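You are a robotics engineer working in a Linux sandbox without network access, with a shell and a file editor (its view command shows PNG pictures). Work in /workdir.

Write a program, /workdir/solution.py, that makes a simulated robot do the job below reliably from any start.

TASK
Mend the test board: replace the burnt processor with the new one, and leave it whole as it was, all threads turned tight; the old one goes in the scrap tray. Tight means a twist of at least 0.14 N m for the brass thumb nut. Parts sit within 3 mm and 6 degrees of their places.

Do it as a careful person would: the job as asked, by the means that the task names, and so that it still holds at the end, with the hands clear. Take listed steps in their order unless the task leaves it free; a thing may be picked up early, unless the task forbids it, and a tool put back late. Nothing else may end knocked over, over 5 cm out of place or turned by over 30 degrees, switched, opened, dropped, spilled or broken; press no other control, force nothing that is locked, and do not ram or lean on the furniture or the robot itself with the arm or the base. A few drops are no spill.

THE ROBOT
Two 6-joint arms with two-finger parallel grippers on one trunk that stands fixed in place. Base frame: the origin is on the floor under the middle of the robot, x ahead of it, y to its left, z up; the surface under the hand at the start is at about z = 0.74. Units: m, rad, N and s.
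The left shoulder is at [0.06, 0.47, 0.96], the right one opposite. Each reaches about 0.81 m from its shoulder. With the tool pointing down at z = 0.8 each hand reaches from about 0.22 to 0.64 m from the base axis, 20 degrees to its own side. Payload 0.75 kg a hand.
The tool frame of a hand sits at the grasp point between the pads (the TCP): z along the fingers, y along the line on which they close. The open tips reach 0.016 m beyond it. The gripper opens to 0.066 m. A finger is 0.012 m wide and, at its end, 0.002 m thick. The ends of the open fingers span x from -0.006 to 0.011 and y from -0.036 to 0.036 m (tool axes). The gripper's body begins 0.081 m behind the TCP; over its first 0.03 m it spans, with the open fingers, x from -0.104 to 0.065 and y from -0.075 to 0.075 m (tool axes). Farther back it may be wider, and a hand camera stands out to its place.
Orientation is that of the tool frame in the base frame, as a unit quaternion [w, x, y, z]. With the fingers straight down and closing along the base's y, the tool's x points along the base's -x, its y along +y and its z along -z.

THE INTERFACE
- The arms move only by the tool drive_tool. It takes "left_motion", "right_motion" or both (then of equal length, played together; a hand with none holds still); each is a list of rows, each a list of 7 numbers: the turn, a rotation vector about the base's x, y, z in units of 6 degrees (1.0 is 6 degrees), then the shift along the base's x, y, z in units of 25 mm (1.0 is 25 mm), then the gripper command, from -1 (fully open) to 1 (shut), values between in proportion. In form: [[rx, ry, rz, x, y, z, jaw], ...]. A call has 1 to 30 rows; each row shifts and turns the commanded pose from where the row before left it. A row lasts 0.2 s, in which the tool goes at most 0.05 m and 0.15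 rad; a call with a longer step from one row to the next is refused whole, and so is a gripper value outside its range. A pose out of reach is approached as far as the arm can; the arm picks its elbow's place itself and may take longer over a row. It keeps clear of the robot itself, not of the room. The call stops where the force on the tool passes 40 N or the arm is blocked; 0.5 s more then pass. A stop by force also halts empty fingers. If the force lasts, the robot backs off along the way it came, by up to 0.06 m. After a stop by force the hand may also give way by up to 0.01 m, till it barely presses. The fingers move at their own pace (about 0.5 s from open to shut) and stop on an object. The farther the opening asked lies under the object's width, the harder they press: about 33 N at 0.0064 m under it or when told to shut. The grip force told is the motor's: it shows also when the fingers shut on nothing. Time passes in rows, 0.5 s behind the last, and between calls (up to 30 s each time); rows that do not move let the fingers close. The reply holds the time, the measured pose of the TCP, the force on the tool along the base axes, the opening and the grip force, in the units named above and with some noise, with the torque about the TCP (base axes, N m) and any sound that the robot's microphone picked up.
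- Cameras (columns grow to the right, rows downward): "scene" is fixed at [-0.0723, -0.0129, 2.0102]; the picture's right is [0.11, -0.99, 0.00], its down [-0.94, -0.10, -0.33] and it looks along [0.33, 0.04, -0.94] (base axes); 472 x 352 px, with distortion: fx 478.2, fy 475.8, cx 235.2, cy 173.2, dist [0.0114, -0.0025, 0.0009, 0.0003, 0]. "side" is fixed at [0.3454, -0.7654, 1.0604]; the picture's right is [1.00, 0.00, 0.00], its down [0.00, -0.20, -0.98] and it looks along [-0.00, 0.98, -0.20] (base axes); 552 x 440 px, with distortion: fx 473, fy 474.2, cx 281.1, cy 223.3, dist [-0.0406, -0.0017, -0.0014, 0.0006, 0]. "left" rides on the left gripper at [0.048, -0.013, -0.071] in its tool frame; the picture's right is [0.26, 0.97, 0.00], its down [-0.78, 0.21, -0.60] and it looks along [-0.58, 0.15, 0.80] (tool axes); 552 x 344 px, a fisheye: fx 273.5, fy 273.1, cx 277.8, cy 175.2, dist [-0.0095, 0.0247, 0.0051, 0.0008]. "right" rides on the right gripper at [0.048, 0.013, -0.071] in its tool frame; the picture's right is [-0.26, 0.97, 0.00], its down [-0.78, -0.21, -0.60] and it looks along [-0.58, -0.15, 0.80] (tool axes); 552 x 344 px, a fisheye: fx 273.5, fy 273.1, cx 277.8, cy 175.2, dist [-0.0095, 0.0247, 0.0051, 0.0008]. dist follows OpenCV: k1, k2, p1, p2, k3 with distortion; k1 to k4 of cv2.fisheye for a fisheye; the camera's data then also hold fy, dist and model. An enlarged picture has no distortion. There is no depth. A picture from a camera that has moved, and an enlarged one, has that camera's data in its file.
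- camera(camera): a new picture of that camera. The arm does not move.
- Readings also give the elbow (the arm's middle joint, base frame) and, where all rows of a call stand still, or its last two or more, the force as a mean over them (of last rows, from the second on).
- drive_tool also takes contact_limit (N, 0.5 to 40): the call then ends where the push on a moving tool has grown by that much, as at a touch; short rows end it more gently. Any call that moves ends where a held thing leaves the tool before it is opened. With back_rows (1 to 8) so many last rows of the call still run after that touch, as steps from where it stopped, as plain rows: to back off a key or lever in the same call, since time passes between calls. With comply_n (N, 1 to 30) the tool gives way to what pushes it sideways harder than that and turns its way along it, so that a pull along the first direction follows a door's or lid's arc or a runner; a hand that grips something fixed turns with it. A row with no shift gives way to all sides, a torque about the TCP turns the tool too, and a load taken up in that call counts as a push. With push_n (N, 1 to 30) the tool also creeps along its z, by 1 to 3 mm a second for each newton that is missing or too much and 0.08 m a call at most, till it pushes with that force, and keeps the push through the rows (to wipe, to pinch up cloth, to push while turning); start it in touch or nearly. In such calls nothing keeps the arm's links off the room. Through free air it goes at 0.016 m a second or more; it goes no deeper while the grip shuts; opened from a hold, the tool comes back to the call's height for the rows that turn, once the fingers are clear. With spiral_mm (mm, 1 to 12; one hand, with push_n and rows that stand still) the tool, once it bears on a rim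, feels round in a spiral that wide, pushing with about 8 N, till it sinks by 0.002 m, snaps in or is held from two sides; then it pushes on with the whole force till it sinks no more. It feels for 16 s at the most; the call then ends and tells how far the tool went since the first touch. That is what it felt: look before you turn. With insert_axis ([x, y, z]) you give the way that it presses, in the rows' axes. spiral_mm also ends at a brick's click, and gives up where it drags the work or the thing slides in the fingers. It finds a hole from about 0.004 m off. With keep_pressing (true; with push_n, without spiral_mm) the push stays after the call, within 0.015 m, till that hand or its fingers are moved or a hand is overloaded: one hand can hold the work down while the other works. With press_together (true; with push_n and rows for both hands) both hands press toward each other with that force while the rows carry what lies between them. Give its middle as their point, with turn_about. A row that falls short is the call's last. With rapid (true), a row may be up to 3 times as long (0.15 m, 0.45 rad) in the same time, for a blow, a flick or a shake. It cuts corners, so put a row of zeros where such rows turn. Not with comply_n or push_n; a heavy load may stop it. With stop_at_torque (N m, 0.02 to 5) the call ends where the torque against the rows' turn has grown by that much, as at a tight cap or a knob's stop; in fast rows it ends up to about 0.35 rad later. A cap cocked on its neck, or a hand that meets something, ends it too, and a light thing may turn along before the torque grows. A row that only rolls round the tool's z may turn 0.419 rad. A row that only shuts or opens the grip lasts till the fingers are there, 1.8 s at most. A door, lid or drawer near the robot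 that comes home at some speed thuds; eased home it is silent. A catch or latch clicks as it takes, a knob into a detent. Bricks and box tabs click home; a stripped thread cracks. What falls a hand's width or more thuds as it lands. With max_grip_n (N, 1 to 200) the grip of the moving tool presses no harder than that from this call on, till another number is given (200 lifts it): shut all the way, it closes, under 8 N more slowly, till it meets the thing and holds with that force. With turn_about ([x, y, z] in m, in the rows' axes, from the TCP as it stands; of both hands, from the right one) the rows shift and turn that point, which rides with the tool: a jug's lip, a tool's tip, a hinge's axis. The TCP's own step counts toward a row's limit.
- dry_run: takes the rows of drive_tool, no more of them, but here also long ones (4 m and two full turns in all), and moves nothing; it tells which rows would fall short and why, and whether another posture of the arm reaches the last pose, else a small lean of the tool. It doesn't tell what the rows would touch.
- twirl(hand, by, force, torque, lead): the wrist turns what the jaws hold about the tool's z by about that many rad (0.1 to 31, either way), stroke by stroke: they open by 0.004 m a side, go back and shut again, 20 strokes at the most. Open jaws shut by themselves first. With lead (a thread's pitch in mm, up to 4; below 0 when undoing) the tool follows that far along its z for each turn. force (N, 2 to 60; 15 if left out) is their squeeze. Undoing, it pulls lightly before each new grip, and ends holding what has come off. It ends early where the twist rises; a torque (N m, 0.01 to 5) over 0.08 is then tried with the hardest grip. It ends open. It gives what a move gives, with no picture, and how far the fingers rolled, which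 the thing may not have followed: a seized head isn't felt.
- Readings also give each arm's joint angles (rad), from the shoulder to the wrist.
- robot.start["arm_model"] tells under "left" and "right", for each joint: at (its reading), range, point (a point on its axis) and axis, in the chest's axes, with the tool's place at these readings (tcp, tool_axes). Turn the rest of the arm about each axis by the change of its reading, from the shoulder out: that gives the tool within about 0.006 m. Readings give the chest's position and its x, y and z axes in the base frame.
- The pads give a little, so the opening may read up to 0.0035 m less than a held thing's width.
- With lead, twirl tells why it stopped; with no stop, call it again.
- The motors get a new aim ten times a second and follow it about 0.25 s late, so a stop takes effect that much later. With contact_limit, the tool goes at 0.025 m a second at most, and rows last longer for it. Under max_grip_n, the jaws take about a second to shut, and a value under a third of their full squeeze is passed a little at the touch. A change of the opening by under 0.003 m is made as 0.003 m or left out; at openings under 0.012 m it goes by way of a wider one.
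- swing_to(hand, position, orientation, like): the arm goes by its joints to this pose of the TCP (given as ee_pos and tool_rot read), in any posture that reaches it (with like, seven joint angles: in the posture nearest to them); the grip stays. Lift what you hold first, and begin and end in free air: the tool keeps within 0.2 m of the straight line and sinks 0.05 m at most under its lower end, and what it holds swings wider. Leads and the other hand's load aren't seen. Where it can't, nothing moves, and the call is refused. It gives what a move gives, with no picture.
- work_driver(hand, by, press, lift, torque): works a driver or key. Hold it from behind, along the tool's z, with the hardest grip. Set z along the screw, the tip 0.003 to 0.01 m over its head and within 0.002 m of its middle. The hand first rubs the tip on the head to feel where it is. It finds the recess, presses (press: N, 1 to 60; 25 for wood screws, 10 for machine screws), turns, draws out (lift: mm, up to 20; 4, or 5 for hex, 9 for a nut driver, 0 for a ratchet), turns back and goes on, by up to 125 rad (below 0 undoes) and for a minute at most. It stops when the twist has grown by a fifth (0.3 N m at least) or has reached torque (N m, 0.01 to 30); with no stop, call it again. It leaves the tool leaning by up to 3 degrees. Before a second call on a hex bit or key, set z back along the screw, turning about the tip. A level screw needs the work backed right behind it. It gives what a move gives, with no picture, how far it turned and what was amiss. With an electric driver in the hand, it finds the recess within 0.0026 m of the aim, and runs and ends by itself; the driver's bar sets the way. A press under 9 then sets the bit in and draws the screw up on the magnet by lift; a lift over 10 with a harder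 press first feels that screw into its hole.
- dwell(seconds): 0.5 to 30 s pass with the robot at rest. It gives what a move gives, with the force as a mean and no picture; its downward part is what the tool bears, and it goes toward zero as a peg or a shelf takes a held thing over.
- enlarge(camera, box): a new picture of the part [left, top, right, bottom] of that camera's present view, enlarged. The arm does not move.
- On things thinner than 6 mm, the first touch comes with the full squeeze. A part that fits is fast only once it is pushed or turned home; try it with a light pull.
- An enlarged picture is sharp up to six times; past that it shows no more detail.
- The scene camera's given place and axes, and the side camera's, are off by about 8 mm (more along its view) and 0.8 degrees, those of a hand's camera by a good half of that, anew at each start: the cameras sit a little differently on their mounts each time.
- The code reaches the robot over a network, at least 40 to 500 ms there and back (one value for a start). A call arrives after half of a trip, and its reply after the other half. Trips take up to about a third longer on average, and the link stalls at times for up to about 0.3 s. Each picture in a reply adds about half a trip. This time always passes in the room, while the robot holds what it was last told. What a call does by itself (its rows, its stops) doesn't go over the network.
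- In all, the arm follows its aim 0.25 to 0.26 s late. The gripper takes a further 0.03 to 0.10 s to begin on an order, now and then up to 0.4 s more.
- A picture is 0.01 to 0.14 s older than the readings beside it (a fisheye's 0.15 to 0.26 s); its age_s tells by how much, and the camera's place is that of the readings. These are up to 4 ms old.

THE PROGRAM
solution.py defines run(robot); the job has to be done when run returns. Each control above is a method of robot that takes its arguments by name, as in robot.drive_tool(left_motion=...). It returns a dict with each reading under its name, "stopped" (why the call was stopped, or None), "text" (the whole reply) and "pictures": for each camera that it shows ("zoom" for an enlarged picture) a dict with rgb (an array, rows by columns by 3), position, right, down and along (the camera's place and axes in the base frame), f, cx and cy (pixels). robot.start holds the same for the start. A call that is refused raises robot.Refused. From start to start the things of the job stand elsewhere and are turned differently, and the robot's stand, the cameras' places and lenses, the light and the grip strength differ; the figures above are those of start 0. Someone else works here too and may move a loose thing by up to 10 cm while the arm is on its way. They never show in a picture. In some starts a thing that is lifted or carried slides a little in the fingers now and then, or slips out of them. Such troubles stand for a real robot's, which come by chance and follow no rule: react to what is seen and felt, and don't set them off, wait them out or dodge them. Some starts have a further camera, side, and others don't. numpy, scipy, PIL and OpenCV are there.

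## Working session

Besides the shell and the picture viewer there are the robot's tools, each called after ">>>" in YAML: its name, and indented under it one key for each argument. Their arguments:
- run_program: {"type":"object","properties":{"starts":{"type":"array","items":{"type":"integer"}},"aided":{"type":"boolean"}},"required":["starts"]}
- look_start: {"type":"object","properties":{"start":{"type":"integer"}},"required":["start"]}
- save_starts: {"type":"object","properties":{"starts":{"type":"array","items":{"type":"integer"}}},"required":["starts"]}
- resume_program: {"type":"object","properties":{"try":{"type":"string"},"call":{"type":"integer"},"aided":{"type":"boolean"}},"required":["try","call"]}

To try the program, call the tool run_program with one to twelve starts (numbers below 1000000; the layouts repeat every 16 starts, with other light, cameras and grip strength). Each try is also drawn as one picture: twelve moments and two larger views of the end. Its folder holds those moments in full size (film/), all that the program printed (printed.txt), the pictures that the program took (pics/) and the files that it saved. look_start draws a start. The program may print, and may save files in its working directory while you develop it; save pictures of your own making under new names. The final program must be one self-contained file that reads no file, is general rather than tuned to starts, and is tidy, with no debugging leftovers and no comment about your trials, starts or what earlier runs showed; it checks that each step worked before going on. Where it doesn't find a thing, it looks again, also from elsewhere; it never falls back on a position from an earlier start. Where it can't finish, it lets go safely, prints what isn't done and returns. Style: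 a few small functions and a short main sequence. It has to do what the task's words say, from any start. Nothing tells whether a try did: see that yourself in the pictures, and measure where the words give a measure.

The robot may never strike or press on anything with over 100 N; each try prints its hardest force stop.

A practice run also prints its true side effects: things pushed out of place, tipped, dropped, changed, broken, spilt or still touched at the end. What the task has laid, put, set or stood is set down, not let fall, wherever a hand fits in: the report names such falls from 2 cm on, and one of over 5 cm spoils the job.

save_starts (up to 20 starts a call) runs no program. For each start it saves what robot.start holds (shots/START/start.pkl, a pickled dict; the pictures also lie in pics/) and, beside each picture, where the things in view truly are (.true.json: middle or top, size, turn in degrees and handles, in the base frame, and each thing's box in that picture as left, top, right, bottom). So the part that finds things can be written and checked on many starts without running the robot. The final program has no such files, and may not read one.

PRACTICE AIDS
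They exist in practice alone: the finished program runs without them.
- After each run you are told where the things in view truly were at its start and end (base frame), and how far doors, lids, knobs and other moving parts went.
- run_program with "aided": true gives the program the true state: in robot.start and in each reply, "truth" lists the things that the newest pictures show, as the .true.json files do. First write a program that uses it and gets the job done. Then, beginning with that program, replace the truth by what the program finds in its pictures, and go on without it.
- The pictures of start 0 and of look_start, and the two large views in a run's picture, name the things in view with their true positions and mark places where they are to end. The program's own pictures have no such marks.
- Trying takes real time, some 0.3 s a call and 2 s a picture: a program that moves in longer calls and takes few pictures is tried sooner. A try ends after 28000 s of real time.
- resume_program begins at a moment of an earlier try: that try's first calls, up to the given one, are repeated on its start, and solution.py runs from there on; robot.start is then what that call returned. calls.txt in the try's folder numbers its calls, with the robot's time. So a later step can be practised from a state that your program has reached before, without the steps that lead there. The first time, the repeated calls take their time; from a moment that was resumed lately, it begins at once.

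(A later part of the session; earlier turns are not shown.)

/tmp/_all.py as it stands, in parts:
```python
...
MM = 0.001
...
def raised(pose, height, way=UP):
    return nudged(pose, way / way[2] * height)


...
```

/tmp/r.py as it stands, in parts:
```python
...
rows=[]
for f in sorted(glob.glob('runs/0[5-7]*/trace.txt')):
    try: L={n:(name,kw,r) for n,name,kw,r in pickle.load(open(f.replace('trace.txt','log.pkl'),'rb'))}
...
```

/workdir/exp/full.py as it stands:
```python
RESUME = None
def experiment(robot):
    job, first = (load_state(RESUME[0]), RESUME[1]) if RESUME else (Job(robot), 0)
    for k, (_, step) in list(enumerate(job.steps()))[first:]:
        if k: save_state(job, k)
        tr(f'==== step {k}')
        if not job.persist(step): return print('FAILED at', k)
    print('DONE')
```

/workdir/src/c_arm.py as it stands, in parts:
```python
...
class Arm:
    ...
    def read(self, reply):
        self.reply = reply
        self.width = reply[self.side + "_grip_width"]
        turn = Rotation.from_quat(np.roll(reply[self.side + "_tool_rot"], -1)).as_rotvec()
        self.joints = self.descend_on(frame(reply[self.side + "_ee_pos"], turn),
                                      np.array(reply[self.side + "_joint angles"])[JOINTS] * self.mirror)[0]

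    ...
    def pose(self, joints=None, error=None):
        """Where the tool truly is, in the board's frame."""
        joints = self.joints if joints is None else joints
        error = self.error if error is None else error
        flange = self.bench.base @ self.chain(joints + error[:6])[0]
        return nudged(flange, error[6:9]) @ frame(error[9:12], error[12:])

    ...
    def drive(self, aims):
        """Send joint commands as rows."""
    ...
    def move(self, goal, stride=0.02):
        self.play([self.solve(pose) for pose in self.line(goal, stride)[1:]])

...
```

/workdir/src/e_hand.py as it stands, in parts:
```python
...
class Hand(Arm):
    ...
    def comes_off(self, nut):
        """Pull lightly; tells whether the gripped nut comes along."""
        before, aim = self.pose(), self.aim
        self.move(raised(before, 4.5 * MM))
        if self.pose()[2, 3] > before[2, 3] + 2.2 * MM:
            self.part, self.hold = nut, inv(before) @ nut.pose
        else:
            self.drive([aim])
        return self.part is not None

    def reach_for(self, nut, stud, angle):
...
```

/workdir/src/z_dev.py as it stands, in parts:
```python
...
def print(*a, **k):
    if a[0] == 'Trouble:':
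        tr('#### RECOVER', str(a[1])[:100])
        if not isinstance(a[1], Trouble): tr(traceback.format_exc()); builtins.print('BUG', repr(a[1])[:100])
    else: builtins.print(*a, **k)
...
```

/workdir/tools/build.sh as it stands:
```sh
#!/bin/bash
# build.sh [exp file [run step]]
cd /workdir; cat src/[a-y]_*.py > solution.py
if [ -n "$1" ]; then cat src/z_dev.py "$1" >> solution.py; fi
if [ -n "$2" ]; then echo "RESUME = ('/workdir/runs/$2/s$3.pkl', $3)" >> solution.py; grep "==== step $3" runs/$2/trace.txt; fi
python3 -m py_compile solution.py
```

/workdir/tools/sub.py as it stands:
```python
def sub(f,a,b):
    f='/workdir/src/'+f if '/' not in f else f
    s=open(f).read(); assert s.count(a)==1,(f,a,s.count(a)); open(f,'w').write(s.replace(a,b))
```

```bash
cd /workdir && cat > /tmp/s.py <<'E'
exec(open('/workdir/tools/sub.py').read())
sub('e_hand.py','''        """Pull lightly; tells whether the gripped nut comes along."""
        before, aim = self.pose(), self.aim
        self.move(raised(before, 4.5 * MM))
        if self.pose()[2, 3] > before[2, 3] + 2.2 * MM:
            self.part, self.hold = nut, inv(before) @ nut.pose
        else:
            self.drive([aim])
        return self.part is not None
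''','''        """Pull until the gripped nut comes along or holds the hand back; tells whether it came."""
        before, aim = self.pose(), self.aim

        def risen():
            return self.pose()[2, 3] > before[2, 3] + 2.4 * MM

        for pull in (4.5, 7, 9.5):
            self.move(raised(before, pull * MM))
            if risen() or self.reply[self.side + "_force"][2] < -12:
                break
        if not risen():
            self.drive([aim])
        if risen():
            self.part, self.hold = nut, inv(before) @ nut.pose
        return risen()
''')
E
python3 /tmp/s.py; awk '$1>=625 && $1<=700' runs/077_start257/trace.txt | cut -c1-250; grep -n -B8 -A3 "RECOVER" runs/077_start265/trace.txt | cut -c1-230
```

```text
 626 fit: left nut [ 1.  61.5 57.7] y0.0 t0.2 d[-0.  -0.1 -0. ] m0.97 of 1 T:(1,62,57 y153 t1) (-73,-209,0 y168 t0)
 626 check_hold: [-0.4 -0.2 23.2] tilt [0.5 1. ]
 627 roll: q2.89 lag -6 T-0.01 z80.9 w20.2
 632 fit: left nut [-0.8 60.8 51.4] y179.2 t0.5 d[ 0.  -0.1 -1.3] m0.94 of 1 T:(-1,61,50 y-30 t1) (-73,-209,0 y168 t0)
 632 check_hold: [-0.4 -0.2 24.5] tilt [0.8 0.9]
 641 sink: -0.6,0.2,12.7 -0.8,0.5,10.4 -0.7,0.5,9.3 -0.2,0.3,9.2 0.6,-0.0,9.2 F15.0
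 641 lower: l [ 0.8 60.1 71.8] y134.8 t178.6 F[-2.8  1.9 15. ] w20.2 g33.2 off [ 0.6 -0.   3.2]
 642    !! [drive_tool] stopped in row 11 (left hand): the force on the tool passed its limit at 40 N (the reading
 643    xx drive: stopped in row 11 (left hand): the force on the tool passed its limit at 40 N (the readings are from after the stop); the commanded pose is now the measured one
 643    xx roll: stopped in row 11 (left hand): the force on the tool passed its limit at 40 N (the readings are from after the stop); the commanded pose is now the measured one
 643 #### RECOVER stopped in row 11 (left hand): the force on the tool passed its limit at 40 N (the readings are from
 650 find: scrap tray [  12.9 -176.4    0. ] y23.9 t0.0 T:(12,-176,0 y114 t0)
 651 find: left nut [ 1.  60.2 43. ] y-0.0 t0.0 T:(0,60,43 y224 t0) (-73,-209,0 y168 t0)
 657 fit: left nut [-0.1 60.1 43.5] y0.6 t0.3 d[-0.9  0.4  0.5] m0.98 of 1 T:(0,60,43 y224 t0) (-73,-209,0 y168 t0)
 663 fit: left nut [-0.3 59.9 42.9] y-0.2 t0.6 d[ 0.4 -0.4 -0.6] m0.80 of 5 T:(0,60,43 y224 t0) (-73,-209,0 y168 t0)
 669 fit: left nut [ 0.1 59.6 43.6] y-0.1 t0.3 d[ 0.4 -0.4  0.7] m0.88 of 1 T:(0,60,43 y224 t0) (-73,-209,0 y168 t0)
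 680 sink: 0.3,-0.4,18.3 1.0,-0.4,15.8 0.3,-0.2,13.5 -0.4,0.4,11.2 -0.4,0.5,8.0 -0.3,0.4,6.3 -0.3,0.5,4.8 1.1,-1.5,4.1 -0.1,-0.7,2.0 -0.1,-0.6,0.3 F4.1
 680 lower: l [ 0.2 59.2 67.4] y136.3 t178.9 F[ 0.8 -1.   4.1] w34.2 g0.1 off [-0.1 -0.6  0.3]
 682 close_on: l [ 0.5 59.3 65.8] y136.1 t179.0 F[0.5 0.  3.4] w20.4 g32.3
 684 comes_off: False l [ 1.1 58.2 68.7] y136.2 t179.1 F[ 1.9 -1.1  3.8] w20.4 g32.8
 691 fit: left nut [ 0.  59.7 42.9] y0.0 t0.6 d[ 0.  -0.3 -0.7] m0.98 of 1 T:(0,60,43 y224 t0) (-73,-209,0 y168 t0)
 695 close_on: l [-0.4 60.4 67.9] y136.1 t178.7 F[-2.9  2.   0.6] w20.4 g33.3
 695 regrip: z43.30
 696 roll: q1.46 lag 9 T0.1 z68.1 w20.4
 697 roll: q0.01 lag 7 T0.02 z67.8 w20.4
 698 roll: q-1.45 lag 5 T0.05 z67.8 w20.4
 699 roll: q-2.89 lag 9 T0.09 z67.8 w20.4
115- 334 set_aside: finned block [-160.    40.5    0. ] y-0.0 t0.0
116- 340 fit: finned block [ 0.2 -0.3 23.4] y0.2 t0.6 d[0.  0.3 0.4] m1.00 of 1 T:(0,0,23 y0 t0)
117- 346 fit: finned block [ 0.1 -0.4 23.6] y0.3 t0.5 d[-0.2 -0.   0.2] m0.97 of 1 T:(0,0,23 y0 t0)
118- 360 sink: -0.7,0.3,23.0 -1.4,0.3,19.4 -1.6,0.8,16.1 0.4,-0.1,14.4 1.3,-0.8,13.5 0.1,-0.1,11.7 -0.4,0.0,9.8 -0.2,-0.2,8.4 -0.2,0.1,5.0 -0.1,-0.1,3.4 -0.1,-0.3,0.5 F3.7
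119- 360 lower: l [-0.  -3.2 56.1] y-89.9 t179.7 F[0.2 0.1 3.7] w66.0 g0.0 off [-0.1 -0.3  0.5]
120- 361 close_on: l [ 0.1 -3.1 56. ] y-89.5 t179.5 F[-1.1  0.4  5.2] w57.3 g33.2
121- 362    !! [drive_tool] stopped in row 5 (left hand): the held thing left the tool; the commanded pose is now the 
122- 363    xx drive: stopped in row 5 (left hand): the held thing left the tool; the commanded pose is now the measured one
123: 363 #### RECOVER stopped in row 5 (left hand): the held thing left the tool; the commanded pose is now the measured o
124- 370 find: finned block [-0.9  0.6 23.6] y0.3 t0.0 T:(0,0,23 y0 t0)
125- 371 set_aside: finned block [-160.    40.5    0. ] y-0.0 t0.0
126- 377 fit: finned block [ 0.3 -0.7 23.6] y0.3 t0.7 d[ 0.5 -0.2  0. ] m1.00 of 1 T:(0,0,23 y0 t0)
```

```bash
cd /workdir && cat >> /tmp/r.py <<'E'
print()
for r in sorted(held,key=lambda r:-r[5])[:10]: print(r[:3],np.round(r[3:],1))
print()
for r in sorted(held,key=lambda r:-r[6])[:14]: print(r[:3],np.round(r[3:],1))
E
python3 /tmp/r.py | tail -26; cat > /tmp/q2.py <<'E'
import sys; sys.path.insert(0,'/tmp')
import pickle,numpy as np
np.set_printoptions(precision=2,suppress=True,linewidth=200)
def dump(run,a,b,side='left',k=0):
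    L=pickle.load(open(f'runs/{run}/log.pkl','rb'))
    print(run)
    for n,name,kw,r in L:
        if a<=n<=b and 'time' in r:
            rows=kw.get(side+'_motion'); s=np.sum(rows,0)[3:6]*25 if rows else None
            print(n,name,round(r.get('time',0),1),len(rows) if rows else '',s,np.array(r.get(side+'_ee_pos',[0]*3))*1000,r.get(side+'_force'),r.get(side+'_torque'),r.get(side+'_grip_width'),[ (t['centre'],t['yaw'],t['tilt']) for t in r.get('truth',[]) if 'nut' in t['name']][k:k+1])
dump(sys.argv[1],int(sys.argv[2]),int(sys.argv[3]),*sys.argv[4:5],*[int(a) for a in sys.argv[5:]])
E
python3 /tmp/q2.py 077_start257 638 644; python3 /tmp/q2.py 077_start257 679 686
```

```text
('077_start262', 1, False) [ 43.    0.3   5.6 -11.1  15.5 171. ]
('050_start35/', 1, False) [ 43.    1.9   3.5  -6.6  16.6 156. ]
('077_start257', 7, False) [ 42.8   0.8   2.9  -1.7  15.2 684. ]
('077_start259', 2, False) [ 42.9   1.9   2.6  -6.6  18.2 311. ]
('077_start263', 2, False) [ 42.7   2.    2.6  -8.5  19.7 298. ]
('077_start266', 2, False) [ 38.4   1.6   1.5 -18.8  23.1 226. ]
('070_start218', 2, False) [ 39.3   1.5   1.5 -18.5  20.9 244. ]
('065_start314', 2, False) [ 38.9   1.3   1.2 -16.4  21.  228. ]
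('051_start53/', 2, False) [ 38.7   0.9   1.2 -18.7  19.7 260. ]
('071_start210', 2, False) [ 39.    1.3   1.2 -16.7  17.9 252. ]

('077_start257', 7, False) [ 42.8   0.8   2.9  -1.7  15.2 684. ]
('065_start314', 2, False) [ 42.1   1.1   0.8  -4.6  20.  282. ]
('066_start298', 2, False) [ 3.82e+01  1.00e-01  1.00e-01 -5.00e+00  1.67e+01  2.23e+02]
('065_start314', 2, False) [ 38.    1.1   1.   -5.1  23.8 216. ]
('066_start298', 2, False) [ 3.91e+01  1.00e-01  0.00e+00 -5.80e+00  1.81e+01  2.38e+02]
('050_start35/', 1, False) [ 43.    1.9   3.5  -6.6  16.6 156. ]
('077_start259', 2, False) [ 42.9   1.9   2.6  -6.6  18.2 311. ]
('076_start250', 2, False) [ 4.09e+01  1.00e-01 -1.00e-01 -7.10e+00  1.57e+01  2.89e+02]
('066_start298', 2, False) [ 4.00e+01  2.00e-01  1.00e-01 -7.20e+00  1.77e+01  2.52e+02]
('077_start267', 2, False) [ 4.17e+01  0.00e+00  1.00e-01 -7.30e+00  2.06e+01  2.99e+02]
('051_start58/', 2, False) [ 3.91e+01  1.00e-01  0.00e+00 -7.50e+00  1.59e+01  2.22e+02]
('075_start214', 1, False) [ 4.22e+01  2.00e-01 -1.00e-01 -7.90e+00  1.79e+01  1.41e+02]
('076_start250', 2, False) [ 3.92e+01  1.00e-01 -1.00e-01 -7.90e+00  1.56e+01  2.58e+02]
('055_start134', 1, False) [39.9  0.3  0.  -8.2 20.7 97. ]
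077_start257
638 drive_tool 779.2 1 [ 0.41 -0.17 -1.99] [411.4 271.2 812.4] [1.1, 0.0, 3.7] [0.1, 0.25, 0.06] 0.0202 [([0.411, 0.273, 0.796], -120.0, 2)]
639 drive_tool 780.1 1 [ 0.55 -0.32 -1.99] [411.5 271.2 811.3] [-6.2, 4.0, 6.5] [0.02, 0.12, 0.05] 0.0202 [([0.412, 0.272, 0.795], -120.0, 12)]
640 drive_tool 780.9 1 [ 0.48 -0.32 -1.98] [412.  271.  811.2] [-2.2, 1.2, 13.0] [0.18, 0.52, 0.04] 0.0202 [([0.412, 0.272, 0.795], -120.0, 12)]
641 drive_tool 781.8 1 [-0.95  0.53 -2.02] [412.8 270.7 811.2] [-2.8, 1.9, 15.0] [0.19, 0.47, -0.04] 0.0202 [([0.413, 0.272, 0.795], -120.0, 10)]
642 drive_tool 784.6 29 [-0.01 -0.   -0.  ] [413.8 271.7 809.7] [5.2, -1.3, 1.5] [0.23, 0.26, -0.16] 0.0202 [([0.412, 0.272, 0.793], 134.0, 0)]
643 swing_to 785.5  None [413.7 271.6 809.7] [4.1, -1.7, -0.3] [-0.04, 0.3, 0.02] 0.0202 [([0.412, 0.272, 0.793], 134.0, 0)]
644 drive_tool 786.9 1 [0. 0. 0.] [413.8 271.8 809.7] [0.0, 0.0, 0.5] [-0.08, 0.05, 0.01] 0.0342 [([0.412, 0.272, 0.793], 134.0, 0)]
077_start257
679 drive_tool 823.7 1 [-0.94  0.54 -2.01] [412.3 269.7 808.2] [0.4, -1.1, 2.8] [0.04, -0.03, -0.05] 0.0342 [([0.412, 0.272, 0.793], 134.0, 0)]
680 drive_tool 824.6 1 [ 0.08  0.52 -2.  ] [412.3 269.8 806.5] [0.8, -1.0, 4.1] [0.14, 0.24, -0.02] 0.0342 [([0.412, 0.272, 0.793], 134.0, 0)]
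681 drive_tool 825.4 1 [ 2.01 -1.14  1.31] [411.7 270.2 805. ] [-3.4, 1.7, 0.7] [-0.07, 0.01, 0.03] 0.0342 [([0.412, 0.272, 0.793], 134.0, 0)]
682 drive_tool 826.5 1 [0. 0. 0.] [412.6 269.9 804.9] [0.5, 0.0, 3.4] [0.01, 0.27, 0.07] 0.0204 [([0.412, 0.272, 0.793], 134.0, 0)]
683 drive_tool 827.3 1 [ 5.2  -3.45 15.24] [412.3 269.9 805.7] [-6.2, 2.9, -1.7] [-0.15, -0.36, -0.08] 0.0204 [([0.412, 0.272, 0.793], 134.0, 0)]
684 drive_tool 828.2 1 [ -5.2    3.45 -15.24] [413.2 268.8 807.8] [1.9, -1.1, 3.8] [0.04, 0.24, 0.05] 0.0204 [([0.413, 0.271, 0.796], 134.0, 0)]
685 drive_tool 829.0 1 [ 2.04 -1.16  4.03] [413.2 269.  807.5] [1.1, -0.2, 0.8] [-0.04, 0.07, 0.01] 0.0204 [([0.413, 0.271, 0.795], 134.0, 0)]
686 drive_tool 830.1 1 [0. 0. 0.] [413.3 269.2 807.5] [0.8, -1.2, -1.2] [-0.14, -0.09, 0.05] 0.0314 [([0.412, 0.272, 0.793], 134.0, 0)]
```

```bash
cd /workdir && tools/build.sh exp/full.py && cp -r src bak/src_078 && cat tools/e.sh
```

```text
#!/bin/bash
# e.sh run: drops and troubles
for r in /workdir/runs/$1*; do echo "== ${r##*/}"; grep "====\|####" $r/trace.txt | sed 's/#### //; s/RECOVER/!/; s/processor//; s/  */ /g; s/==== step/s/; s/\[ /[/; s/\.[0-9]*//g; s/DROP/D/; s/the //g' | grep -v "! test drop" | cut -c1-${2:-130} | awk '/ s [0-9]+$/{s=$3; next} {k=$0; sub(/^ *[0-9]+ /,"",k); if (k==last) {printf "+"; next}; last=k; printf "\ns%s%s", s, $0}'; echo; done
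```

>>> run_program:
  starts: [259,262,263,269,270,271,272,275,276,277,278,279]
  aided: true

```text
start 259: the program ran to its end; ended at 1726 s after 1058 calls; force stops 0; side effects: none; picture: runs/078_start259/film.png
truly, at the start (base frame, m): new processor middle [0.273, -0.03, 0.755], turned -61.0 degrees; finned aluminium block middle [0.412, 0.112, 0.78], turned -90.0 degrees; black clamp bar middle [0.412, 0.112, 0.773], turned -90.0 degrees; brass thumb nut middle [0.412, 0.172, 0.788], turned -90.0 degrees; brass thumb nut middle [0.412, 0.052, 0.788], turned -90.0 degrees; rig scrap top [0.437, -0.088, 0.744], turned -90.0 degrees; pink chip rest middle [0.273, -0.03, 0.746], turned -61.0 degrees; scrap tray middle [0.437, -0.088, 0.751], turned -90.0 degrees; disk caddy middle [0.387, -0.263, 0.745], turned -87.0 degrees; black blower middle [0.267, -0.265, 0.745], turned -98.0 degrees; pink chip rest middle [0.262, 0.317, 0.746], turned -90.0 degrees; test board leaflet middle [0.627, 0.028, 0.873], turned -91.0 degrees; copper heat pipe middle [0.497, -0.358, 0.753], turned -90.0 degrees; swab tube middle [0.315, 0.507, 0.781], turned -90.0 degrees; pink cooler rest middle [0.497, -0.36, 0.748], turned -90.0 degrees; blue main board middle [0.327, -0.41, 0.748], turned -88.0 degrees
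truly, at the end (base frame, m): new processor middle [0.412, 0.112, 0.761], turned -90.0 degrees; finned aluminium block middle [0.412, 0.112, 0.78], turned -90.0 degrees; black clamp bar middle [0.413, 0.111, 0.774], turned -90.0 degrees; brass thumb nut middle [0.412, 0.172, 0.789], turned 105.0 degrees; brass thumb nut middle [0.412, 0.052, 0.788], turned -143.0 degrees; burnt processor middle [0.431, -0.08, 0.746], turned -90.0 degrees; rig scrap top [0.437, -0.088, 0.744], turned -90.0 degrees; swab tube middle [0.315, 0.507, 0.781], turned -90.0 degrees; yellow dusting brush middle [0.315, 0.62, 0.785], turned -90.0 degrees; green swab lid middle [0.315, 0.563, 0.748], turned -90.0 degrees; blue main board middle [0.327, -0.41, 0.748], turned -88.0 degrees; orange spray cap middle [0.315, 0.675, 0.752], turned -90.0 degrees; blue spray bottle middle [0.315, 0.735, 0.793], turned -90.0 degrees; pink chip rest middle [0.262, 0.317, 0.746], turned -90.0 degrees; pink cooler rest middle [0.497, -0.36, 0.748], turned -90.0 degrees; black blower middle [0.267, -0.265, 0.745], turned -98.0 degrees
DONE

start 262: the program ran to its end; ended at 1437 s after 1125 calls; force stops 0; side effects: none; picture: runs/078_start262/film.png
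truly, at the start (base frame, m): new processor middle [0.311, -0.234, 0.755], turned -104.0 degrees; finned aluminium block middle [0.462, -0.038, 0.78], turned -90.0 degrees; black clamp bar middle [0.462, -0.038, 0.773], turned -90.0 degrees; brass thumb nut middle [0.462, 0.022, 0.788], turned -90.0 degrees; brass thumb nut middle [0.462, -0.098, 0.788], turned -90.0 degrees; rig scrap top [0.457, -0.213, 0.744], turned -103.0 degrees; pink chip rest middle [0.312, 0.167, 0.746], turned -90.0 degrees; pink chip rest middle [0.311, -0.234, 0.746], turned -104.0 degrees; scrap tray middle [0.457, -0.213, 0.751], turned -103.0 degrees; black blower middle [0.317, -0.415, 0.745], turned -98.0 degrees; disk caddy middle [0.437, -0.413, 0.745], turned -87.0 degrees; copper heat pipe middle [0.547, -0.508, 0.753], turned -90.0 degrees; swab tube middle [0.365, 0.357, 0.781], turned -90.0 degrees; blue main board middle [0.377, -0.56, 0.748], turned -88.0 degrees; pink cooler rest middle [0.547, -0.51, 0.748], turned -90.0 degrees; test board leaflet middle [0.742, -0.147, 0.873], turned -92.0 degrees
truly, at the end (base frame, m): new processor middle [0.462, -0.038, 0.761], turned -90.0 degrees; finned aluminium block middle [0.462, -0.038, 0.78], turned -90.0 degrees; black clamp bar middle [0.463, -0.037, 0.774], turned -90.0 degrees; brass thumb nut middle [0.462, 0.022, 0.789], turned 120.0 degrees; brass thumb nut middle [0.462, -0.098, 0.788], turned -149.0 degrees; burnt processor middle [0.447, -0.224, 0.746], turned -101.0 degrees; rig scrap top [0.457, -0.213, 0.744], turned -103.0 degrees; yellow dusting brush middle [0.365, 0.47, 0.785], turned -90.0 degrees; blue spray bottle middle [0.365, 0.585, 0.793], turned -90.0 degrees; orange spray cap middle [0.365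, 0.525, 0.752], turned -90.0 degrees; blue main board middle [0.377, -0.56, 0.748], turned -88.0 degrees; swab tube middle [0.365, 0.357, 0.781], turned -90.0 degrees; green swab lid middle [0.365, 0.413, 0.748], turned -90.0 degrees; black blower middle [0.317, -0.415, 0.745], turned -98.0 degrees; disk caddy middle [0.437, -0.413, 0.745], turned -87.0 degrees; copper heat pipe middle [0.547, -0.508, 0.753], turned -90.0 degrees
DONE

start 263: the program ran to its end; ended at 1725 s after 1287 calls; force stops 0; side effects: none; picture: runs/078_start263/film.png
truly, at the start (base frame, m): new processor middle [0.284, 0.05, 0.755], turned -80.0 degrees; finned aluminium block middle [0.462, 0.162, 0.78], turned -90.0 degrees; black clamp bar middle [0.462, 0.162, 0.773], turned -90.0 degrees; brass thumb nut middle [0.462, 0.222, 0.788], turned -90.0 degrees; brass thumb nut middle [0.462, 0.102, 0.788], turned -90.0 degrees; rig scrap top [0.471, -0.03, 0.744], turned -80.0 degrees; scrap tray middle [0.471, -0.03, 0.751], turned -80.0 degrees; pink chip rest middle [0.284, 0.05, 0.746], turned -80.0 degrees; black blower middle [0.317, -0.215, 0.745], turned -98.0 degrees; pink chip rest middle [0.312, 0.367, 0.746], turned -90.0 degrees; disk caddy middle [0.437, -0.213, 0.745], turned -87.0 degrees; swab tube middle [0.365, 0.557, 0.781], turned -90.0 degrees; copper heat pipe middle [0.547, -0.308, 0.753], turned -90.0 degrees; blue main board middle [0.377, -0.36, 0.748], turned -88.0 degrees; pink cooler rest middle [0.547, -0.31, 0.748], turned -90.0 degrees; green swab lid middle [0.365, 0.613, 0.748], turned -90.0 degrees
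truly, at the end (base frame, m): new processor middle [0.462, 0.162, 0.761], turned -89.0 degrees; finned aluminium block middle [0.462, 0.162, 0.78], turned -90.0 degrees; black clamp bar middle [0.462, 0.161, 0.773], turned -91.0 degrees; brass thumb nut middle [0.462, 0.222, 0.789], turned -92.0 degrees; brass thumb nut middle [0.462, 0.102, 0.788], turned -42.0 degrees; burnt processor middle [0.464, -0.023, 0.746], turned -80.0 degrees; rig scrap top [0.471, -0.03, 0.744], turned -81.0 degrees; swab tube middle [0.365, 0.557, 0.781], turned -90.0 degrees; yellow dusting brush middle [0.365, 0.67, 0.785], turned -90.0 degrees; green swab lid middle [0.365, 0.613, 0.748], turned -90.0 degrees; pink chip rest middle [0.312, 0.367, 0.746], turned -90.0 degrees; blue main board middle [0.377, -0.36, 0.748], turned -88.0 degrees; orange spray cap middle [0.365, 0.725, 0.752], turned -90.0 degrees; blue spray bottle middle [0.365, 0.785, 0.793], turned -90.0 degrees; black blower middle [0.317, -0.215, 0.745], turned -98.0 degrees; pink cooler rest middle [0.547, -0.31, 0.748], turned -90.0 degrees
DONE

start 269: the program ran to its end; ended at 1833 s after 1262 calls; force stops 0; side effects: none; picture: runs/078_start269/film.png
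truly, at the start (base frame, m): new processor middle [0.278, -0.009, 0.755], turned -59.0 degrees; finned aluminium block middle [0.362, 0.212, 0.78], turned -90.0 degrees; black clamp bar middle [0.362, 0.212, 0.773], turned -90.0 degrees; brass thumb nut middle [0.362, 0.272, 0.788], turned -90.0 degrees; brass thumb nut middle [0.362, 0.152, 0.788], turned -90.0 degrees; rig scrap top [0.387, 0.012, 0.744], turned -90.0 degrees; scrap tray middle [0.387, 0.012, 0.751], turned -90.0 degrees; pink chip rest middle [0.278, -0.009, 0.746], turned -59.0 degrees; disk caddy middle [0.337, -0.163, 0.745], turned -87.0 degrees; test board leaflet middle [0.601, 0.12, 0.873], turned -84.0 degrees; pink chip rest middle [0.212, 0.417, 0.746], turned -90.0 degrees; black blower middle [0.217, -0.165, 0.745], turned -98.0 degrees; copper heat pipe middle [0.447, -0.258, 0.753], turned -90.0 degrees; swab tube middle [0.265, 0.607, 0.781], turned -90.0 degrees; pink cooler rest middle [0.447, -0.26, 0.748], turned -90.0 degrees; green swab lid middle [0.265, 0.663, 0.748], turned -90.0 degrees
truly, at the end (base frame, m): new processor middle [0.362, 0.212, 0.761], turned -90.0 degrees; finned aluminium block middle [0.362, 0.212, 0.78], turned -90.0 degrees; black clamp bar middle [0.363, 0.211, 0.773], turned -90.0 degrees; brass thumb nut middle [0.362, 0.272, 0.789], turned -66.0 degrees; brass thumb nut middle [0.362, 0.152, 0.788], turned -140.0 degrees; burnt processor middle [0.381, 0.021, 0.746], turned -90.0 degrees; rig scrap top [0.387, 0.012, 0.744], turned -90.0 degrees; swab tube middle [0.265, 0.607, 0.781], turned -90.0 degrees; pink chip rest middle [0.212, 0.417, 0.746], turned -90.0 degrees; green swab lid middle [0.265, 0.663, 0.748], turned -90.0 degrees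; yellow dusting brush middle [0.265, 0.72, 0.785], turned -90.0 degrees; blue main board middle [0.277, -0.31, 0.748], turned -88.0 degrees; orange spray cap middle [0.265, 0.775, 0.752], turned -90.0 degrees; right lid hinge middle [0.547, -0.365, 0.766], turned -85.0 degrees; white cleaning caddy middle [0.45, 0.74, 0.754], turned -90.0 degrees; blue spray bottle middle [0.265, 0.835, 0.793], turned -90.0 degrees
DONE

start 270: the program ran to its end; ended at 1324 s after 1204 calls; force stops 0; side effects: none; picture: runs/078_start270/film.png
truly, at the start (base frame, m): new processor middle [0.293, -0.105, 0.755], turned -56.0 degrees; finned aluminium block middle [0.412, 0.112, 0.78], turned -90.0 degrees; black clamp bar middle [0.412, 0.112, 0.773], turned -90.0 degrees; brass thumb nut middle [0.412, 0.172, 0.788], turned -90.0 degrees; brass thumb nut middle [0.412, 0.052, 0.788], turned -90.0 degrees; rig scrap top [0.437, -0.088, 0.744], turned -90.0 degrees; pink chip rest middle [0.293, -0.105, 0.746], turned -56.0 degrees; scrap tray middle [0.437, -0.088, 0.751], turned -90.0 degrees; disk caddy middle [0.387, -0.263, 0.745], turned -87.0 degrees; black blower middle [0.267, -0.265, 0.745], turned -98.0 degrees; swab tube middle [0.315, 0.507, 0.781], turned -90.0 degrees; pink chip rest middle [0.262, 0.317, 0.746], turned -90.0 degrees; copper heat pipe middle [0.497, -0.358, 0.753], turned -90.0 degrees; green swab lid middle [0.315, 0.563, 0.748], turned -90.0 degrees; test board leaflet middle [0.691, 0.093, 0.873], turned -109.0 degrees; yellow dusting brush middle [0.315, 0.62, 0.785], turned -90.0 degrees
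truly, at the end (base frame, m): new processor middle [0.412, 0.112, 0.761], turned -90.0 degrees; finned aluminium block middle [0.412, 0.112, 0.78], turned -90.0 degrees; black clamp bar middle [0.413, 0.112, 0.774], turned -90.0 degrees; brass thumb nut middle [0.412, 0.172, 0.789], turned 38.0 degrees; brass thumb nut middle [0.412, 0.052, 0.788], turned -59.0 degrees; burnt processor middle [0.431, -0.081, 0.746], turned -92.0 degrees; rig scrap top [0.437, -0.088, 0.744], turned -90.0 degrees; swab tube middle [0.315, 0.507, 0.781], turned -90.0 degrees; yellow dusting brush middle [0.315, 0.62, 0.785], turned -90.0 degrees; green swab lid middle [0.315, 0.563, 0.748], turned -90.0 degrees; blue main board middle [0.327, -0.41, 0.748], turned -88.0 degrees; orange spray cap middle [0.315, 0.675, 0.752], turned -90.0 degrees; blue spray bottle middle [0.315, 0.735, 0.793], turned -90.0 degrees; pink chip rest middle [0.262, 0.317, 0.746], turned -90.0 degrees; pink cooler rest middle [0.497, -0.36, 0.748], turned -90.0 degrees; black blower middle [0.267, -0.265, 0.745], turned -98.0 degrees
DONE

start 271: the program ran to its end; ended at 1636 s after 1060 calls; force stops 0; side effects: none; picture: runs/078_start271/film.png
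truly, at the start (base frame, m): new processor middle [0.283, -0.02, 0.755], turned -110.0 degrees; finned aluminium block middle [0.362, 0.212, 0.78], turned -90.0 degrees; black clamp bar middle [0.362, 0.212, 0.773], turned -90.0 degrees; brass thumb nut middle [0.362, 0.272, 0.788], turned -90.0 degrees; brass thumb nut middle [0.362, 0.152, 0.788], turned -90.0 degrees; rig scrap top [0.387, 0.012, 0.744], turned -90.0 degrees; scrap tray middle [0.387, 0.012, 0.751], turned -90.0 degrees; pink chip rest middle [0.283, -0.02, 0.746], turned -110.0 degrees; disk caddy middle [0.337, -0.163, 0.745], turned -87.0 degrees; black blower middle [0.217, -0.165, 0.745], turned -98.0 degrees; copper heat pipe middle [0.447, -0.258, 0.753], turned -90.0 degrees; pink chip rest middle [0.212, 0.417, 0.746], turned -90.0 degrees; pink cooler rest middle [0.447, -0.26, 0.748], turned -90.0 degrees; test board leaflet middle [0.665, 0.196, 0.873], turned -86.0 degrees; blue main board middle [0.277, -0.31, 0.748], turned -88.0 degrees; swab tube middle [0.265, 0.607, 0.781], turned -90.0 degrees
truly, at the end (base frame, m): new processor middle [0.362, 0.213, 0.761], turned -90.0 degrees; finned aluminium block middle [0.362, 0.212, 0.78], turned -90.0 degrees; black clamp bar middle [0.363, 0.212, 0.774], turned -90.0 degrees; brass thumb nut middle [0.362, 0.272, 0.789], turned 28.0 degrees; brass thumb nut middle [0.362, 0.152, 0.788], turned -46.0 degrees; burnt processor middle [0.375, 0.022, 0.746], turned -89.0 degrees; rig scrap top [0.387, 0.012, 0.744], turned -90.0 degrees; swab tube middle [0.265, 0.607, 0.781], turned -90.0 degrees; green swab lid middle [0.265, 0.663, 0.748], turned -90.0 degrees; pink chip rest middle [0.212, 0.417, 0.746], turned -90.0 degrees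; yellow dusting brush middle [0.265, 0.72, 0.785], turned -90.0 degrees; blue main board middle [0.277, -0.31, 0.748], turned -88.0 degrees; orange spray cap middle [0.265, 0.775, 0.752], turned -90.0 degrees; blue spray bottle middle [0.265, 0.835, 0.793], turned -90.0 degrees; white cleaning caddy middle [0.45, 0.74, 0.754], turned -90.0 degrees; right lid hinge middle [0.547, -0.365, 0.766], turned -85.0 degrees
DONE

start 272: the program ran to its end; ended at 1515 s after 1180 calls; force stops 0; side effects: none; picture: runs/078_start272/film.png
truly, at the start (base frame, m): new processor middle [0.267, 0.008, 0.755], turned -86.0 degrees; finned aluminium block middle [0.412, 0.112, 0.78], turned -90.0 degrees; black clamp bar middle [0.412, 0.112, 0.773], turned -90.0 degrees; brass thumb nut middle [0.412, 0.172, 0.788], turned -90.0 degrees; brass thumb nut middle [0.412, 0.052, 0.788], turned -90.0 degrees; rig scrap top [0.437, -0.088, 0.744], turned -90.0 degrees; scrap tray middle [0.437, -0.088, 0.751], turned -90.0 degrees; pink chip rest middle [0.267, 0.008, 0.746], turned -86.0 degrees; disk caddy middle [0.387, -0.263, 0.745], turned -87.0 degrees; black blower middle [0.267, -0.265, 0.745], turned -98.0 degrees; copper heat pipe middle [0.497, -0.358, 0.753], turned -90.0 degrees; pink chip rest middle [0.262, 0.317, 0.746], turned -90.0 degrees; pink cooler rest middle [0.497, -0.36, 0.748], turned -90.0 degrees; blue main board middle [0.327, -0.41, 0.748], turned -88.0 degrees; test board leaflet middle [0.689, 0.059, 0.873], turned -72.0 degrees; swab tube middle [0.315, 0.507, 0.781], turned -90.0 degrees
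truly, at the end (base frame, m): new processor middle [0.412, 0.112, 0.761], turned -90.0 degrees; finned aluminium block middle [0.412, 0.112, 0.78], turned -90.0 degrees; black clamp bar middle [0.413, 0.112, 0.774], turned -90.0 degrees; brass thumb nut middle [0.412, 0.172, 0.789], turned 52.0 degrees; brass thumb nut middle [0.412, 0.052, 0.788], turned -74.0 degrees; burnt processor middle [0.429, -0.08, 0.746], turned -90.0 degrees; rig scrap top [0.436, -0.087, 0.744], turned -90.0 degrees; swab tube middle [0.315, 0.507, 0.781], turned -90.0 degrees; yellow dusting brush middle [0.315, 0.62, 0.785], turned -90.0 degrees; green swab lid middle [0.315, 0.563, 0.748], turned -90.0 degrees; blue main board middle [0.327, -0.41, 0.748], turned -88.0 degrees; orange spray cap middle [0.315, 0.675, 0.752], turned -90.0 degrees; blue spray bottle middle [0.315, 0.735, 0.793], turned -90.0 degrees; pink chip rest middle [0.262, 0.317, 0.746], turned -90.0 degrees; pink cooler rest middle [0.497, -0.36, 0.748], turned -90.0 degrees; black blower middle [0.267, -0.265, 0.745], turned -98.0 degrees
DONE

start 275: the program ran to its end; ended at 1239 s after 1159 calls; force stops 0; side effects: none; picture: runs/078_start275/film.png
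truly, at the start (base frame, m): new processor middle [0.273, -0.03, 0.755], turned -61.0 degrees; finned aluminium block middle [0.412, 0.112, 0.78], turned -90.0 degrees; black clamp bar middle [0.412, 0.112, 0.773], turned -90.0 degrees; brass thumb nut middle [0.412, 0.172, 0.788], turned -90.0 degrees; brass thumb nut middle [0.412, 0.052, 0.788], turned -90.0 degrees; rig scrap top [0.437, -0.088, 0.744], turned -90.0 degrees; pink chip rest middle [0.273, -0.03, 0.746], turned -61.0 degrees; pink chip rest middle [0.262, 0.317, 0.746], turned -90.0 degrees; scrap tray middle [0.437, -0.088, 0.751], turned -90.0 degrees; test board leaflet middle [0.627, 0.028, 0.873], turned -91.0 degrees; black blower middle [0.267, -0.265, 0.745], turned -98.0 degrees; disk caddy middle [0.387, -0.263, 0.745], turned -87.0 degrees; swab tube middle [0.315, 0.507, 0.781], turned -90.0 degrees
truly, at the end (base frame, m): new processor middle [0.412, 0.113, 0.761], turned -91.0 degrees; finned aluminium block middle [0.412, 0.112, 0.78], turned -90.0 degrees; black clamp bar middle [0.413, 0.111, 0.773], turned -90.0 degrees; brass thumb nut middle [0.412, 0.172, 0.788], turned -38.0 degrees; brass thumb nut middle [0.412, 0.052, 0.788], turned -23.0 degrees; burnt processor middle [0.431, -0.08, 0.746], turned -90.0 degrees; rig scrap top [0.437, -0.088, 0.744], turned -90.0 degrees; swab tube middle [0.315, 0.507, 0.781], turned -90.0 degrees; yellow dusting brush middle [0.315, 0.62, 0.785], turned -90.0 degrees; green swab lid middle [0.315, 0.563, 0.748], turned -90.0 degrees; blue main board middle [0.327, -0.41, 0.748], turned -88.0 degrees; orange spray cap middle [0.315, 0.675, 0.752], turned -90.0 degrees; blue spray bottle middle [0.315, 0.735, 0.793], turned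 -90.0 degrees; pink chip rest middle [0.262, 0.317, 0.746], turned -90.0 degrees; pink cooler rest middle [0.497, -0.36, 0.748], turned -90.0 degrees; black blower middle [0.267, -0.265, 0.745], turned -98.0 degrees
DONE

start 276: the program ran to its end; ended at 1509 s after 1150 calls; force stops 0; side effects: none; picture: runs/078_start276/film.png
truly, at the start (base frame, m): new processor middle [0.299, -0.094, 0.755], turned -99.0 degrees; finned aluminium block middle [0.412, 0.112, 0.78], turned -90.0 degrees; black clamp bar middle [0.412, 0.112, 0.773], turned -90.0 degrees; brass thumb nut middle [0.412, 0.172, 0.788], turned -90.0 degrees; brass thumb nut middle [0.412, 0.052, 0.788], turned -90.0 degrees; rig scrap top [0.417, -0.092, 0.744], turned 161.0 degrees; pink chip rest middle [0.299, -0.094, 0.746], turned -99.0 degrees; scrap tray middle [0.417, -0.092, 0.751], turned 161.0 degrees; disk caddy middle [0.387, -0.263, 0.745], turned -87.0 degrees; black blower middle [0.267, -0.265, 0.745], turned -98.0 degrees; pink chip rest middle [0.262, 0.317, 0.746], turned -90.0 degrees; copper heat pipe middle [0.497, -0.358, 0.753], turned -90.0 degrees; swab tube middle [0.315, 0.507, 0.781], turned -90.0 degrees; pink cooler rest middle [0.497, -0.36, 0.748], turned -90.0 degrees; test board leaflet middle [0.714, 0.01, 0.873], turned -84.0 degrees; blue main board middle [0.327, -0.41, 0.748], turned -88.0 degrees
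truly, at the end (base frame, m): new processor middle [0.412, 0.112, 0.761], turned -90.0 degrees; finned aluminium block middle [0.412, 0.112, 0.78], turned -90.0 degrees; black clamp bar middle [0.413, 0.111, 0.773], turned -90.0 degrees; brass thumb nut middle [0.412, 0.172, 0.789], turned -162.0 degrees; brass thumb nut middle [0.412, 0.052, 0.788], turned -145.0 degrees; burnt processor middle [0.413, -0.085, 0.746], turned -109.0 degrees; rig scrap top [0.417, -0.092, 0.744], turned 161.0 degrees; swab tube middle [0.315, 0.507, 0.781], turned -90.0 degrees; yellow dusting brush middle [0.315, 0.62, 0.785], turned -90.0 degrees; green swab lid middle [0.315, 0.563, 0.748], turned -90.0 degrees; blue main board middle [0.327, -0.41, 0.748], turned -88.0 degrees; orange spray cap middle [0.315, 0.675, 0.752], turned -90.0 degrees; blue spray bottle middle [0.315, 0.735, 0.793], turned -90.0 degrees; pink chip rest middle [0.262, 0.317, 0.746], turned -90.0 degrees; black blower middle [0.267, -0.265, 0.745], turned -98.0 degrees; pink cooler rest middle [0.497, -0.36, 0.748], turned -90.0 degrees
DONE

start 277: the program ran to its end; ended at 1464 s after 1276 calls; force stops 0; side effects: none; picture: runs/078_start277/film.png
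truly, at the start (base frame, m): new processor middle [0.303, -0.056, 0.755], turned -69.0 degrees; finned aluminium block middle [0.412, 0.112, 0.78], turned -90.0 degrees; black clamp bar middle [0.412, 0.112, 0.773], turned -90.0 degrees; brass thumb nut middle [0.412, 0.172, 0.788], turned -90.0 degrees; brass thumb nut middle [0.412, 0.052, 0.788], turned -90.0 degrees; rig scrap top [0.408, -0.061, 0.744], turned -83.0 degrees; pink chip rest middle [0.303, -0.056, 0.746], turned -69.0 degrees; scrap tray middle [0.408, -0.061, 0.751], turned -83.0 degrees; disk caddy middle [0.387, -0.263, 0.745], turned -87.0 degrees; black blower middle [0.267, -0.265, 0.745], turned -98.0 degrees; pink chip rest middle [0.262, 0.317, 0.746], turned -90.0 degrees; swab tube middle [0.315, 0.507, 0.781], turned -90.0 degrees; test board leaflet middle [0.65, 0.011, 0.873], turned -104.0 degrees; copper heat pipe middle [0.497, -0.358, 0.753], turned -90.0 degrees; pink cooler rest middle [0.497, -0.36, 0.748], turned -90.0 degrees; blue main board middle [0.327, -0.41, 0.748], turned -88.0 degrees
truly, at the end (base frame, m): new processor middle [0.412, 0.112, 0.761], turned -90.0 degrees; finned aluminium block middle [0.412, 0.112, 0.78], turned -90.0 degrees; black clamp bar middle [0.413, 0.111, 0.773], turned -90.0 degrees; brass thumb nut middle [0.412, 0.172, 0.789], turned 40.0 degrees; brass thumb nut middle [0.412, 0.052, 0.788], turned -104.0 degrees; burnt processor middle [0.402, -0.053, 0.746], turned -83.0 degrees; rig scrap top [0.408, -0.061, 0.744], turned -83.0 degrees; swab tube middle [0.315, 0.507, 0.781], turned -90.0 degrees; yellow dusting brush middle [0.315, 0.62, 0.785], turned -90.0 degrees; green swab lid middle [0.315, 0.563, 0.748], turned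 -90.0 degrees; blue main board middle [0.327, -0.41, 0.748], turned -88.0 degrees; orange spray cap middle [0.315, 0.675, 0.752], turned -90.0 degrees; blue spray bottle middle [0.315, 0.735, 0.793], turned -90.0 degrees; pink chip rest middle [0.262, 0.317, 0.746], turned -90.0 degrees; pink cooler rest middle [0.497, -0.36, 0.748], turned -90.0 degrees; black blower middle [0.267, -0.265, 0.745], turned -98.0 degrees
DONE

start 278: the program ran to its end; ended at 2070 s after 1383 calls; force stops 0; side effects: none; picture: runs/078_start278/film.png
truly, at the start (base frame, m): new processor middle [0.311, -0.234, 0.755], turned -104.0 degrees; finned aluminium block middle [0.462, -0.038, 0.78], turned -90.0 degrees; black clamp bar middle [0.462, -0.038, 0.773], turned -90.0 degrees; brass thumb nut middle [0.462, 0.022, 0.788], turned -90.0 degrees; brass thumb nut middle [0.462, -0.098, 0.788], turned -90.0 degrees; rig scrap top [0.457, -0.213, 0.744], turned -103.0 degrees; pink chip rest middle [0.311, -0.234, 0.746], turned -104.0 degrees; scrap tray middle [0.457, -0.213, 0.751], turned -103.0 degrees; pink chip rest middle [0.312, 0.167, 0.746], turned -90.0 degrees; black blower middle [0.317, -0.415, 0.745], turned -98.0 degrees; disk caddy middle [0.437, -0.413, 0.745], turned -87.0 degrees; swab tube middle [0.365, 0.357, 0.781], turned -90.0 degrees; copper heat pipe middle [0.547, -0.508, 0.753], turned -90.0 degrees; blue main board middle [0.377, -0.56, 0.748], turned -88.0 degrees
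truly, at the end (base frame, m): new processor middle [0.462, -0.038, 0.761], turned -90.0 degrees; finned aluminium block middle [0.462, -0.038, 0.78], turned -90.0 degrees; black clamp bar middle [0.463, -0.037, 0.774], turned -90.0 degrees; brass thumb nut middle [0.462, 0.022, 0.789], turned 102.0 degrees; brass thumb nut middle [0.462, -0.098, 0.788], turned -139.0 degrees; burnt processor middle [0.447, -0.224, 0.746], turned -101.0 degrees; rig scrap top [0.457, -0.213, 0.744], turned -103.0 degrees; yellow dusting brush middle [0.365, 0.47, 0.785], turned -90.0 degrees; blue spray bottle middle [0.365, 0.585, 0.793], turned -90.0 degrees; orange spray cap middle [0.365, 0.525, 0.752], turned -90.0 degrees; blue main board middle [0.377, -0.56, 0.748], turned -88.0 degrees; swab tube middle [0.365, 0.357, 0.781], turned -90.0 degrees; green swab lid middle [0.365, 0.413, 0.748], turned -90.0 degrees; black blower middle [0.317, -0.415, 0.745], turned -98.0 degrees; disk caddy middle [0.437, -0.413, 0.745], turned -87.0 degrees; copper heat pipe middle [0.547, -0.508, 0.753], turned -90.0 degrees
DONE

start 279: the program ran to its end; ended at 1296 s after 1090 calls; force stops 0; side effects: none; picture: runs/078_start279/film.png
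truly, at the start (base frame, m): new processor middle [0.284, 0.05, 0.755], turned -80.0 degrees; finned aluminium block middle [0.462, 0.162, 0.78], turned -90.0 degrees; black clamp bar middle [0.462, 0.162, 0.773], turned -90.0 degrees; brass thumb nut middle [0.462, 0.222, 0.788], turned -90.0 degrees; brass thumb nut middle [0.462, 0.102, 0.788], turned -90.0 degrees; rig scrap top [0.471, -0.03, 0.744], turned -80.0 degrees; scrap tray middle [0.471, -0.03, 0.751], turned -80.0 degrees; black blower middle [0.317, -0.215, 0.745], turned -98.0 degrees; pink chip rest middle [0.284, 0.05, 0.746], turned -80.0 degrees; disk caddy middle [0.437, -0.213, 0.745], turned -87.0 degrees; pink chip rest middle [0.312, 0.367, 0.746], turned -90.0 degrees; copper heat pipe middle [0.547, -0.308, 0.753], turned -90.0 degrees; blue main board middle [0.377, -0.36, 0.748], turned -88.0 degrees; swab tube middle [0.365, 0.557, 0.781], turned -90.0 degrees; pink cooler rest middle [0.547, -0.31, 0.748], turned -90.0 degrees
truly, at the end (base frame, m): new processor middle [0.462, 0.162, 0.761], turned -90.0 degrees; finned aluminium block middle [0.462, 0.162, 0.78], turned -90.0 degrees; black clamp bar middle [0.463, 0.161, 0.774], turned -90.0 degrees; brass thumb nut middle [0.462, 0.222, 0.789], turned 134.0 degrees; brass thumb nut middle [0.462, 0.102, 0.788], turned -131.0 degrees; burnt processor middle [0.464, -0.021, 0.746], turned -80.0 degrees; rig scrap top [0.471, -0.03, 0.744], turned -80.0 degrees; swab tube middle [0.365, 0.557, 0.781], turned -90.0 degrees; yellow dusting brush middle [0.365, 0.67, 0.785], turned -90.0 degrees; green swab lid middle [0.365, 0.613, 0.748], turned -90.0 degrees; pink chip rest middle [0.312, 0.367, 0.746], turned -90.0 degrees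; blue main board middle [0.377, -0.36, 0.748], turned -88.0 degrees; orange spray cap middle [0.365, 0.725, 0.752], turned -90.0 degrees; blue spray bottle middle [0.365, 0.785, 0.793], turned -90.0 degrees; black blower middle [0.317, -0.215, 0.745], turned -98.0 degrees; pink cooler rest middle [0.547, -0.31, 0.748], turned -90.0 degrees
DONE
```

```bash
cd /workdir && tools/e.sh 078 && sed -i 's/runs\/0\[5-7\]\*/runs\/078*/' /tmp/r.py && python3 /tmp/r.py | head -24
```

```text
== 078_start259

== 078_start262

== 078_start263

s5 465 ! stopped in row 10 (left hand): held thing left tool; commanded pose is now measured 
s7 633 ! left nut is not as it should be
== 078_start269

s3 369 ! stopped in row 9 (left hand): held thing left tool; commanded pose is now measured o
s7 714 ! left nut does not catch its thread
== 078_start270

s4 424 ! burnt is not as it should be
== 078_start271

== 078_start272

s4 443 ! burnt is not as it should be
s5 556 ! stopped in row 7 (left hand): held thing left tool; commanded pose is now measured o
== 078_start275

== 078_start276

== 078_start277

s6 587 ! clamp bar does not sit in its place
== 078_start278

s6 642 ! clamp bar does not sit in its place++
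== 078_start279

168 25
held
[[ -0.2  -0.4 -24.6   2.5]
 [ -0.1  -0.2 -24.2   2.5]
 [  0.   -0.1 -21.6  12.6]
 [  0.2   0.1 -17.8  17.1]
 [  0.5   0.4 -14.3  23.3]
 [  1.3   1.  -12.9  30.8]
 [  1.9   1.6 -12.1  33.5]]
free
[[ 2.5  2.5 -7.7 -0.5]
 [ 2.5  2.5 -7.7  2.6]
 [ 3.3  3.3 -7.3 13.3]
 [ 4.1  4.1 -6.4 17.1]
 [ 6.2  6.2 -5.1 20. ]
 [ 7.7  7.7 -4.3 21.8]
 [ 7.8  7.8 -4.2 22.3]]
('078_start278', 1, False) [ 40.2   1.9   1.6 -19.3   6.5 120. ]
('078_start278', 1, False) [ 40.9   1.4   0.9 -13.7   6.5 143. ]
('078_start269', 1, False) [ 42.3   1.3   1.  -22.3  12.4 148. ]
('078_start269', 1, False) [ 38.4   1.3   1.  -20.5  12.8  84. ]
('078_start269', 1, False) [ 41.6   1.2   1.  -21.8  13.5 132. ]
('078_start269', 1, False) [ 40.    1.1   0.7 -18.2  12.7 110. ]
('078_start279', 8, False) [ 3.91e+01  1.10e+00  6.00e-01 -1.77e+01  3.06e+01  7.95e+02]
```

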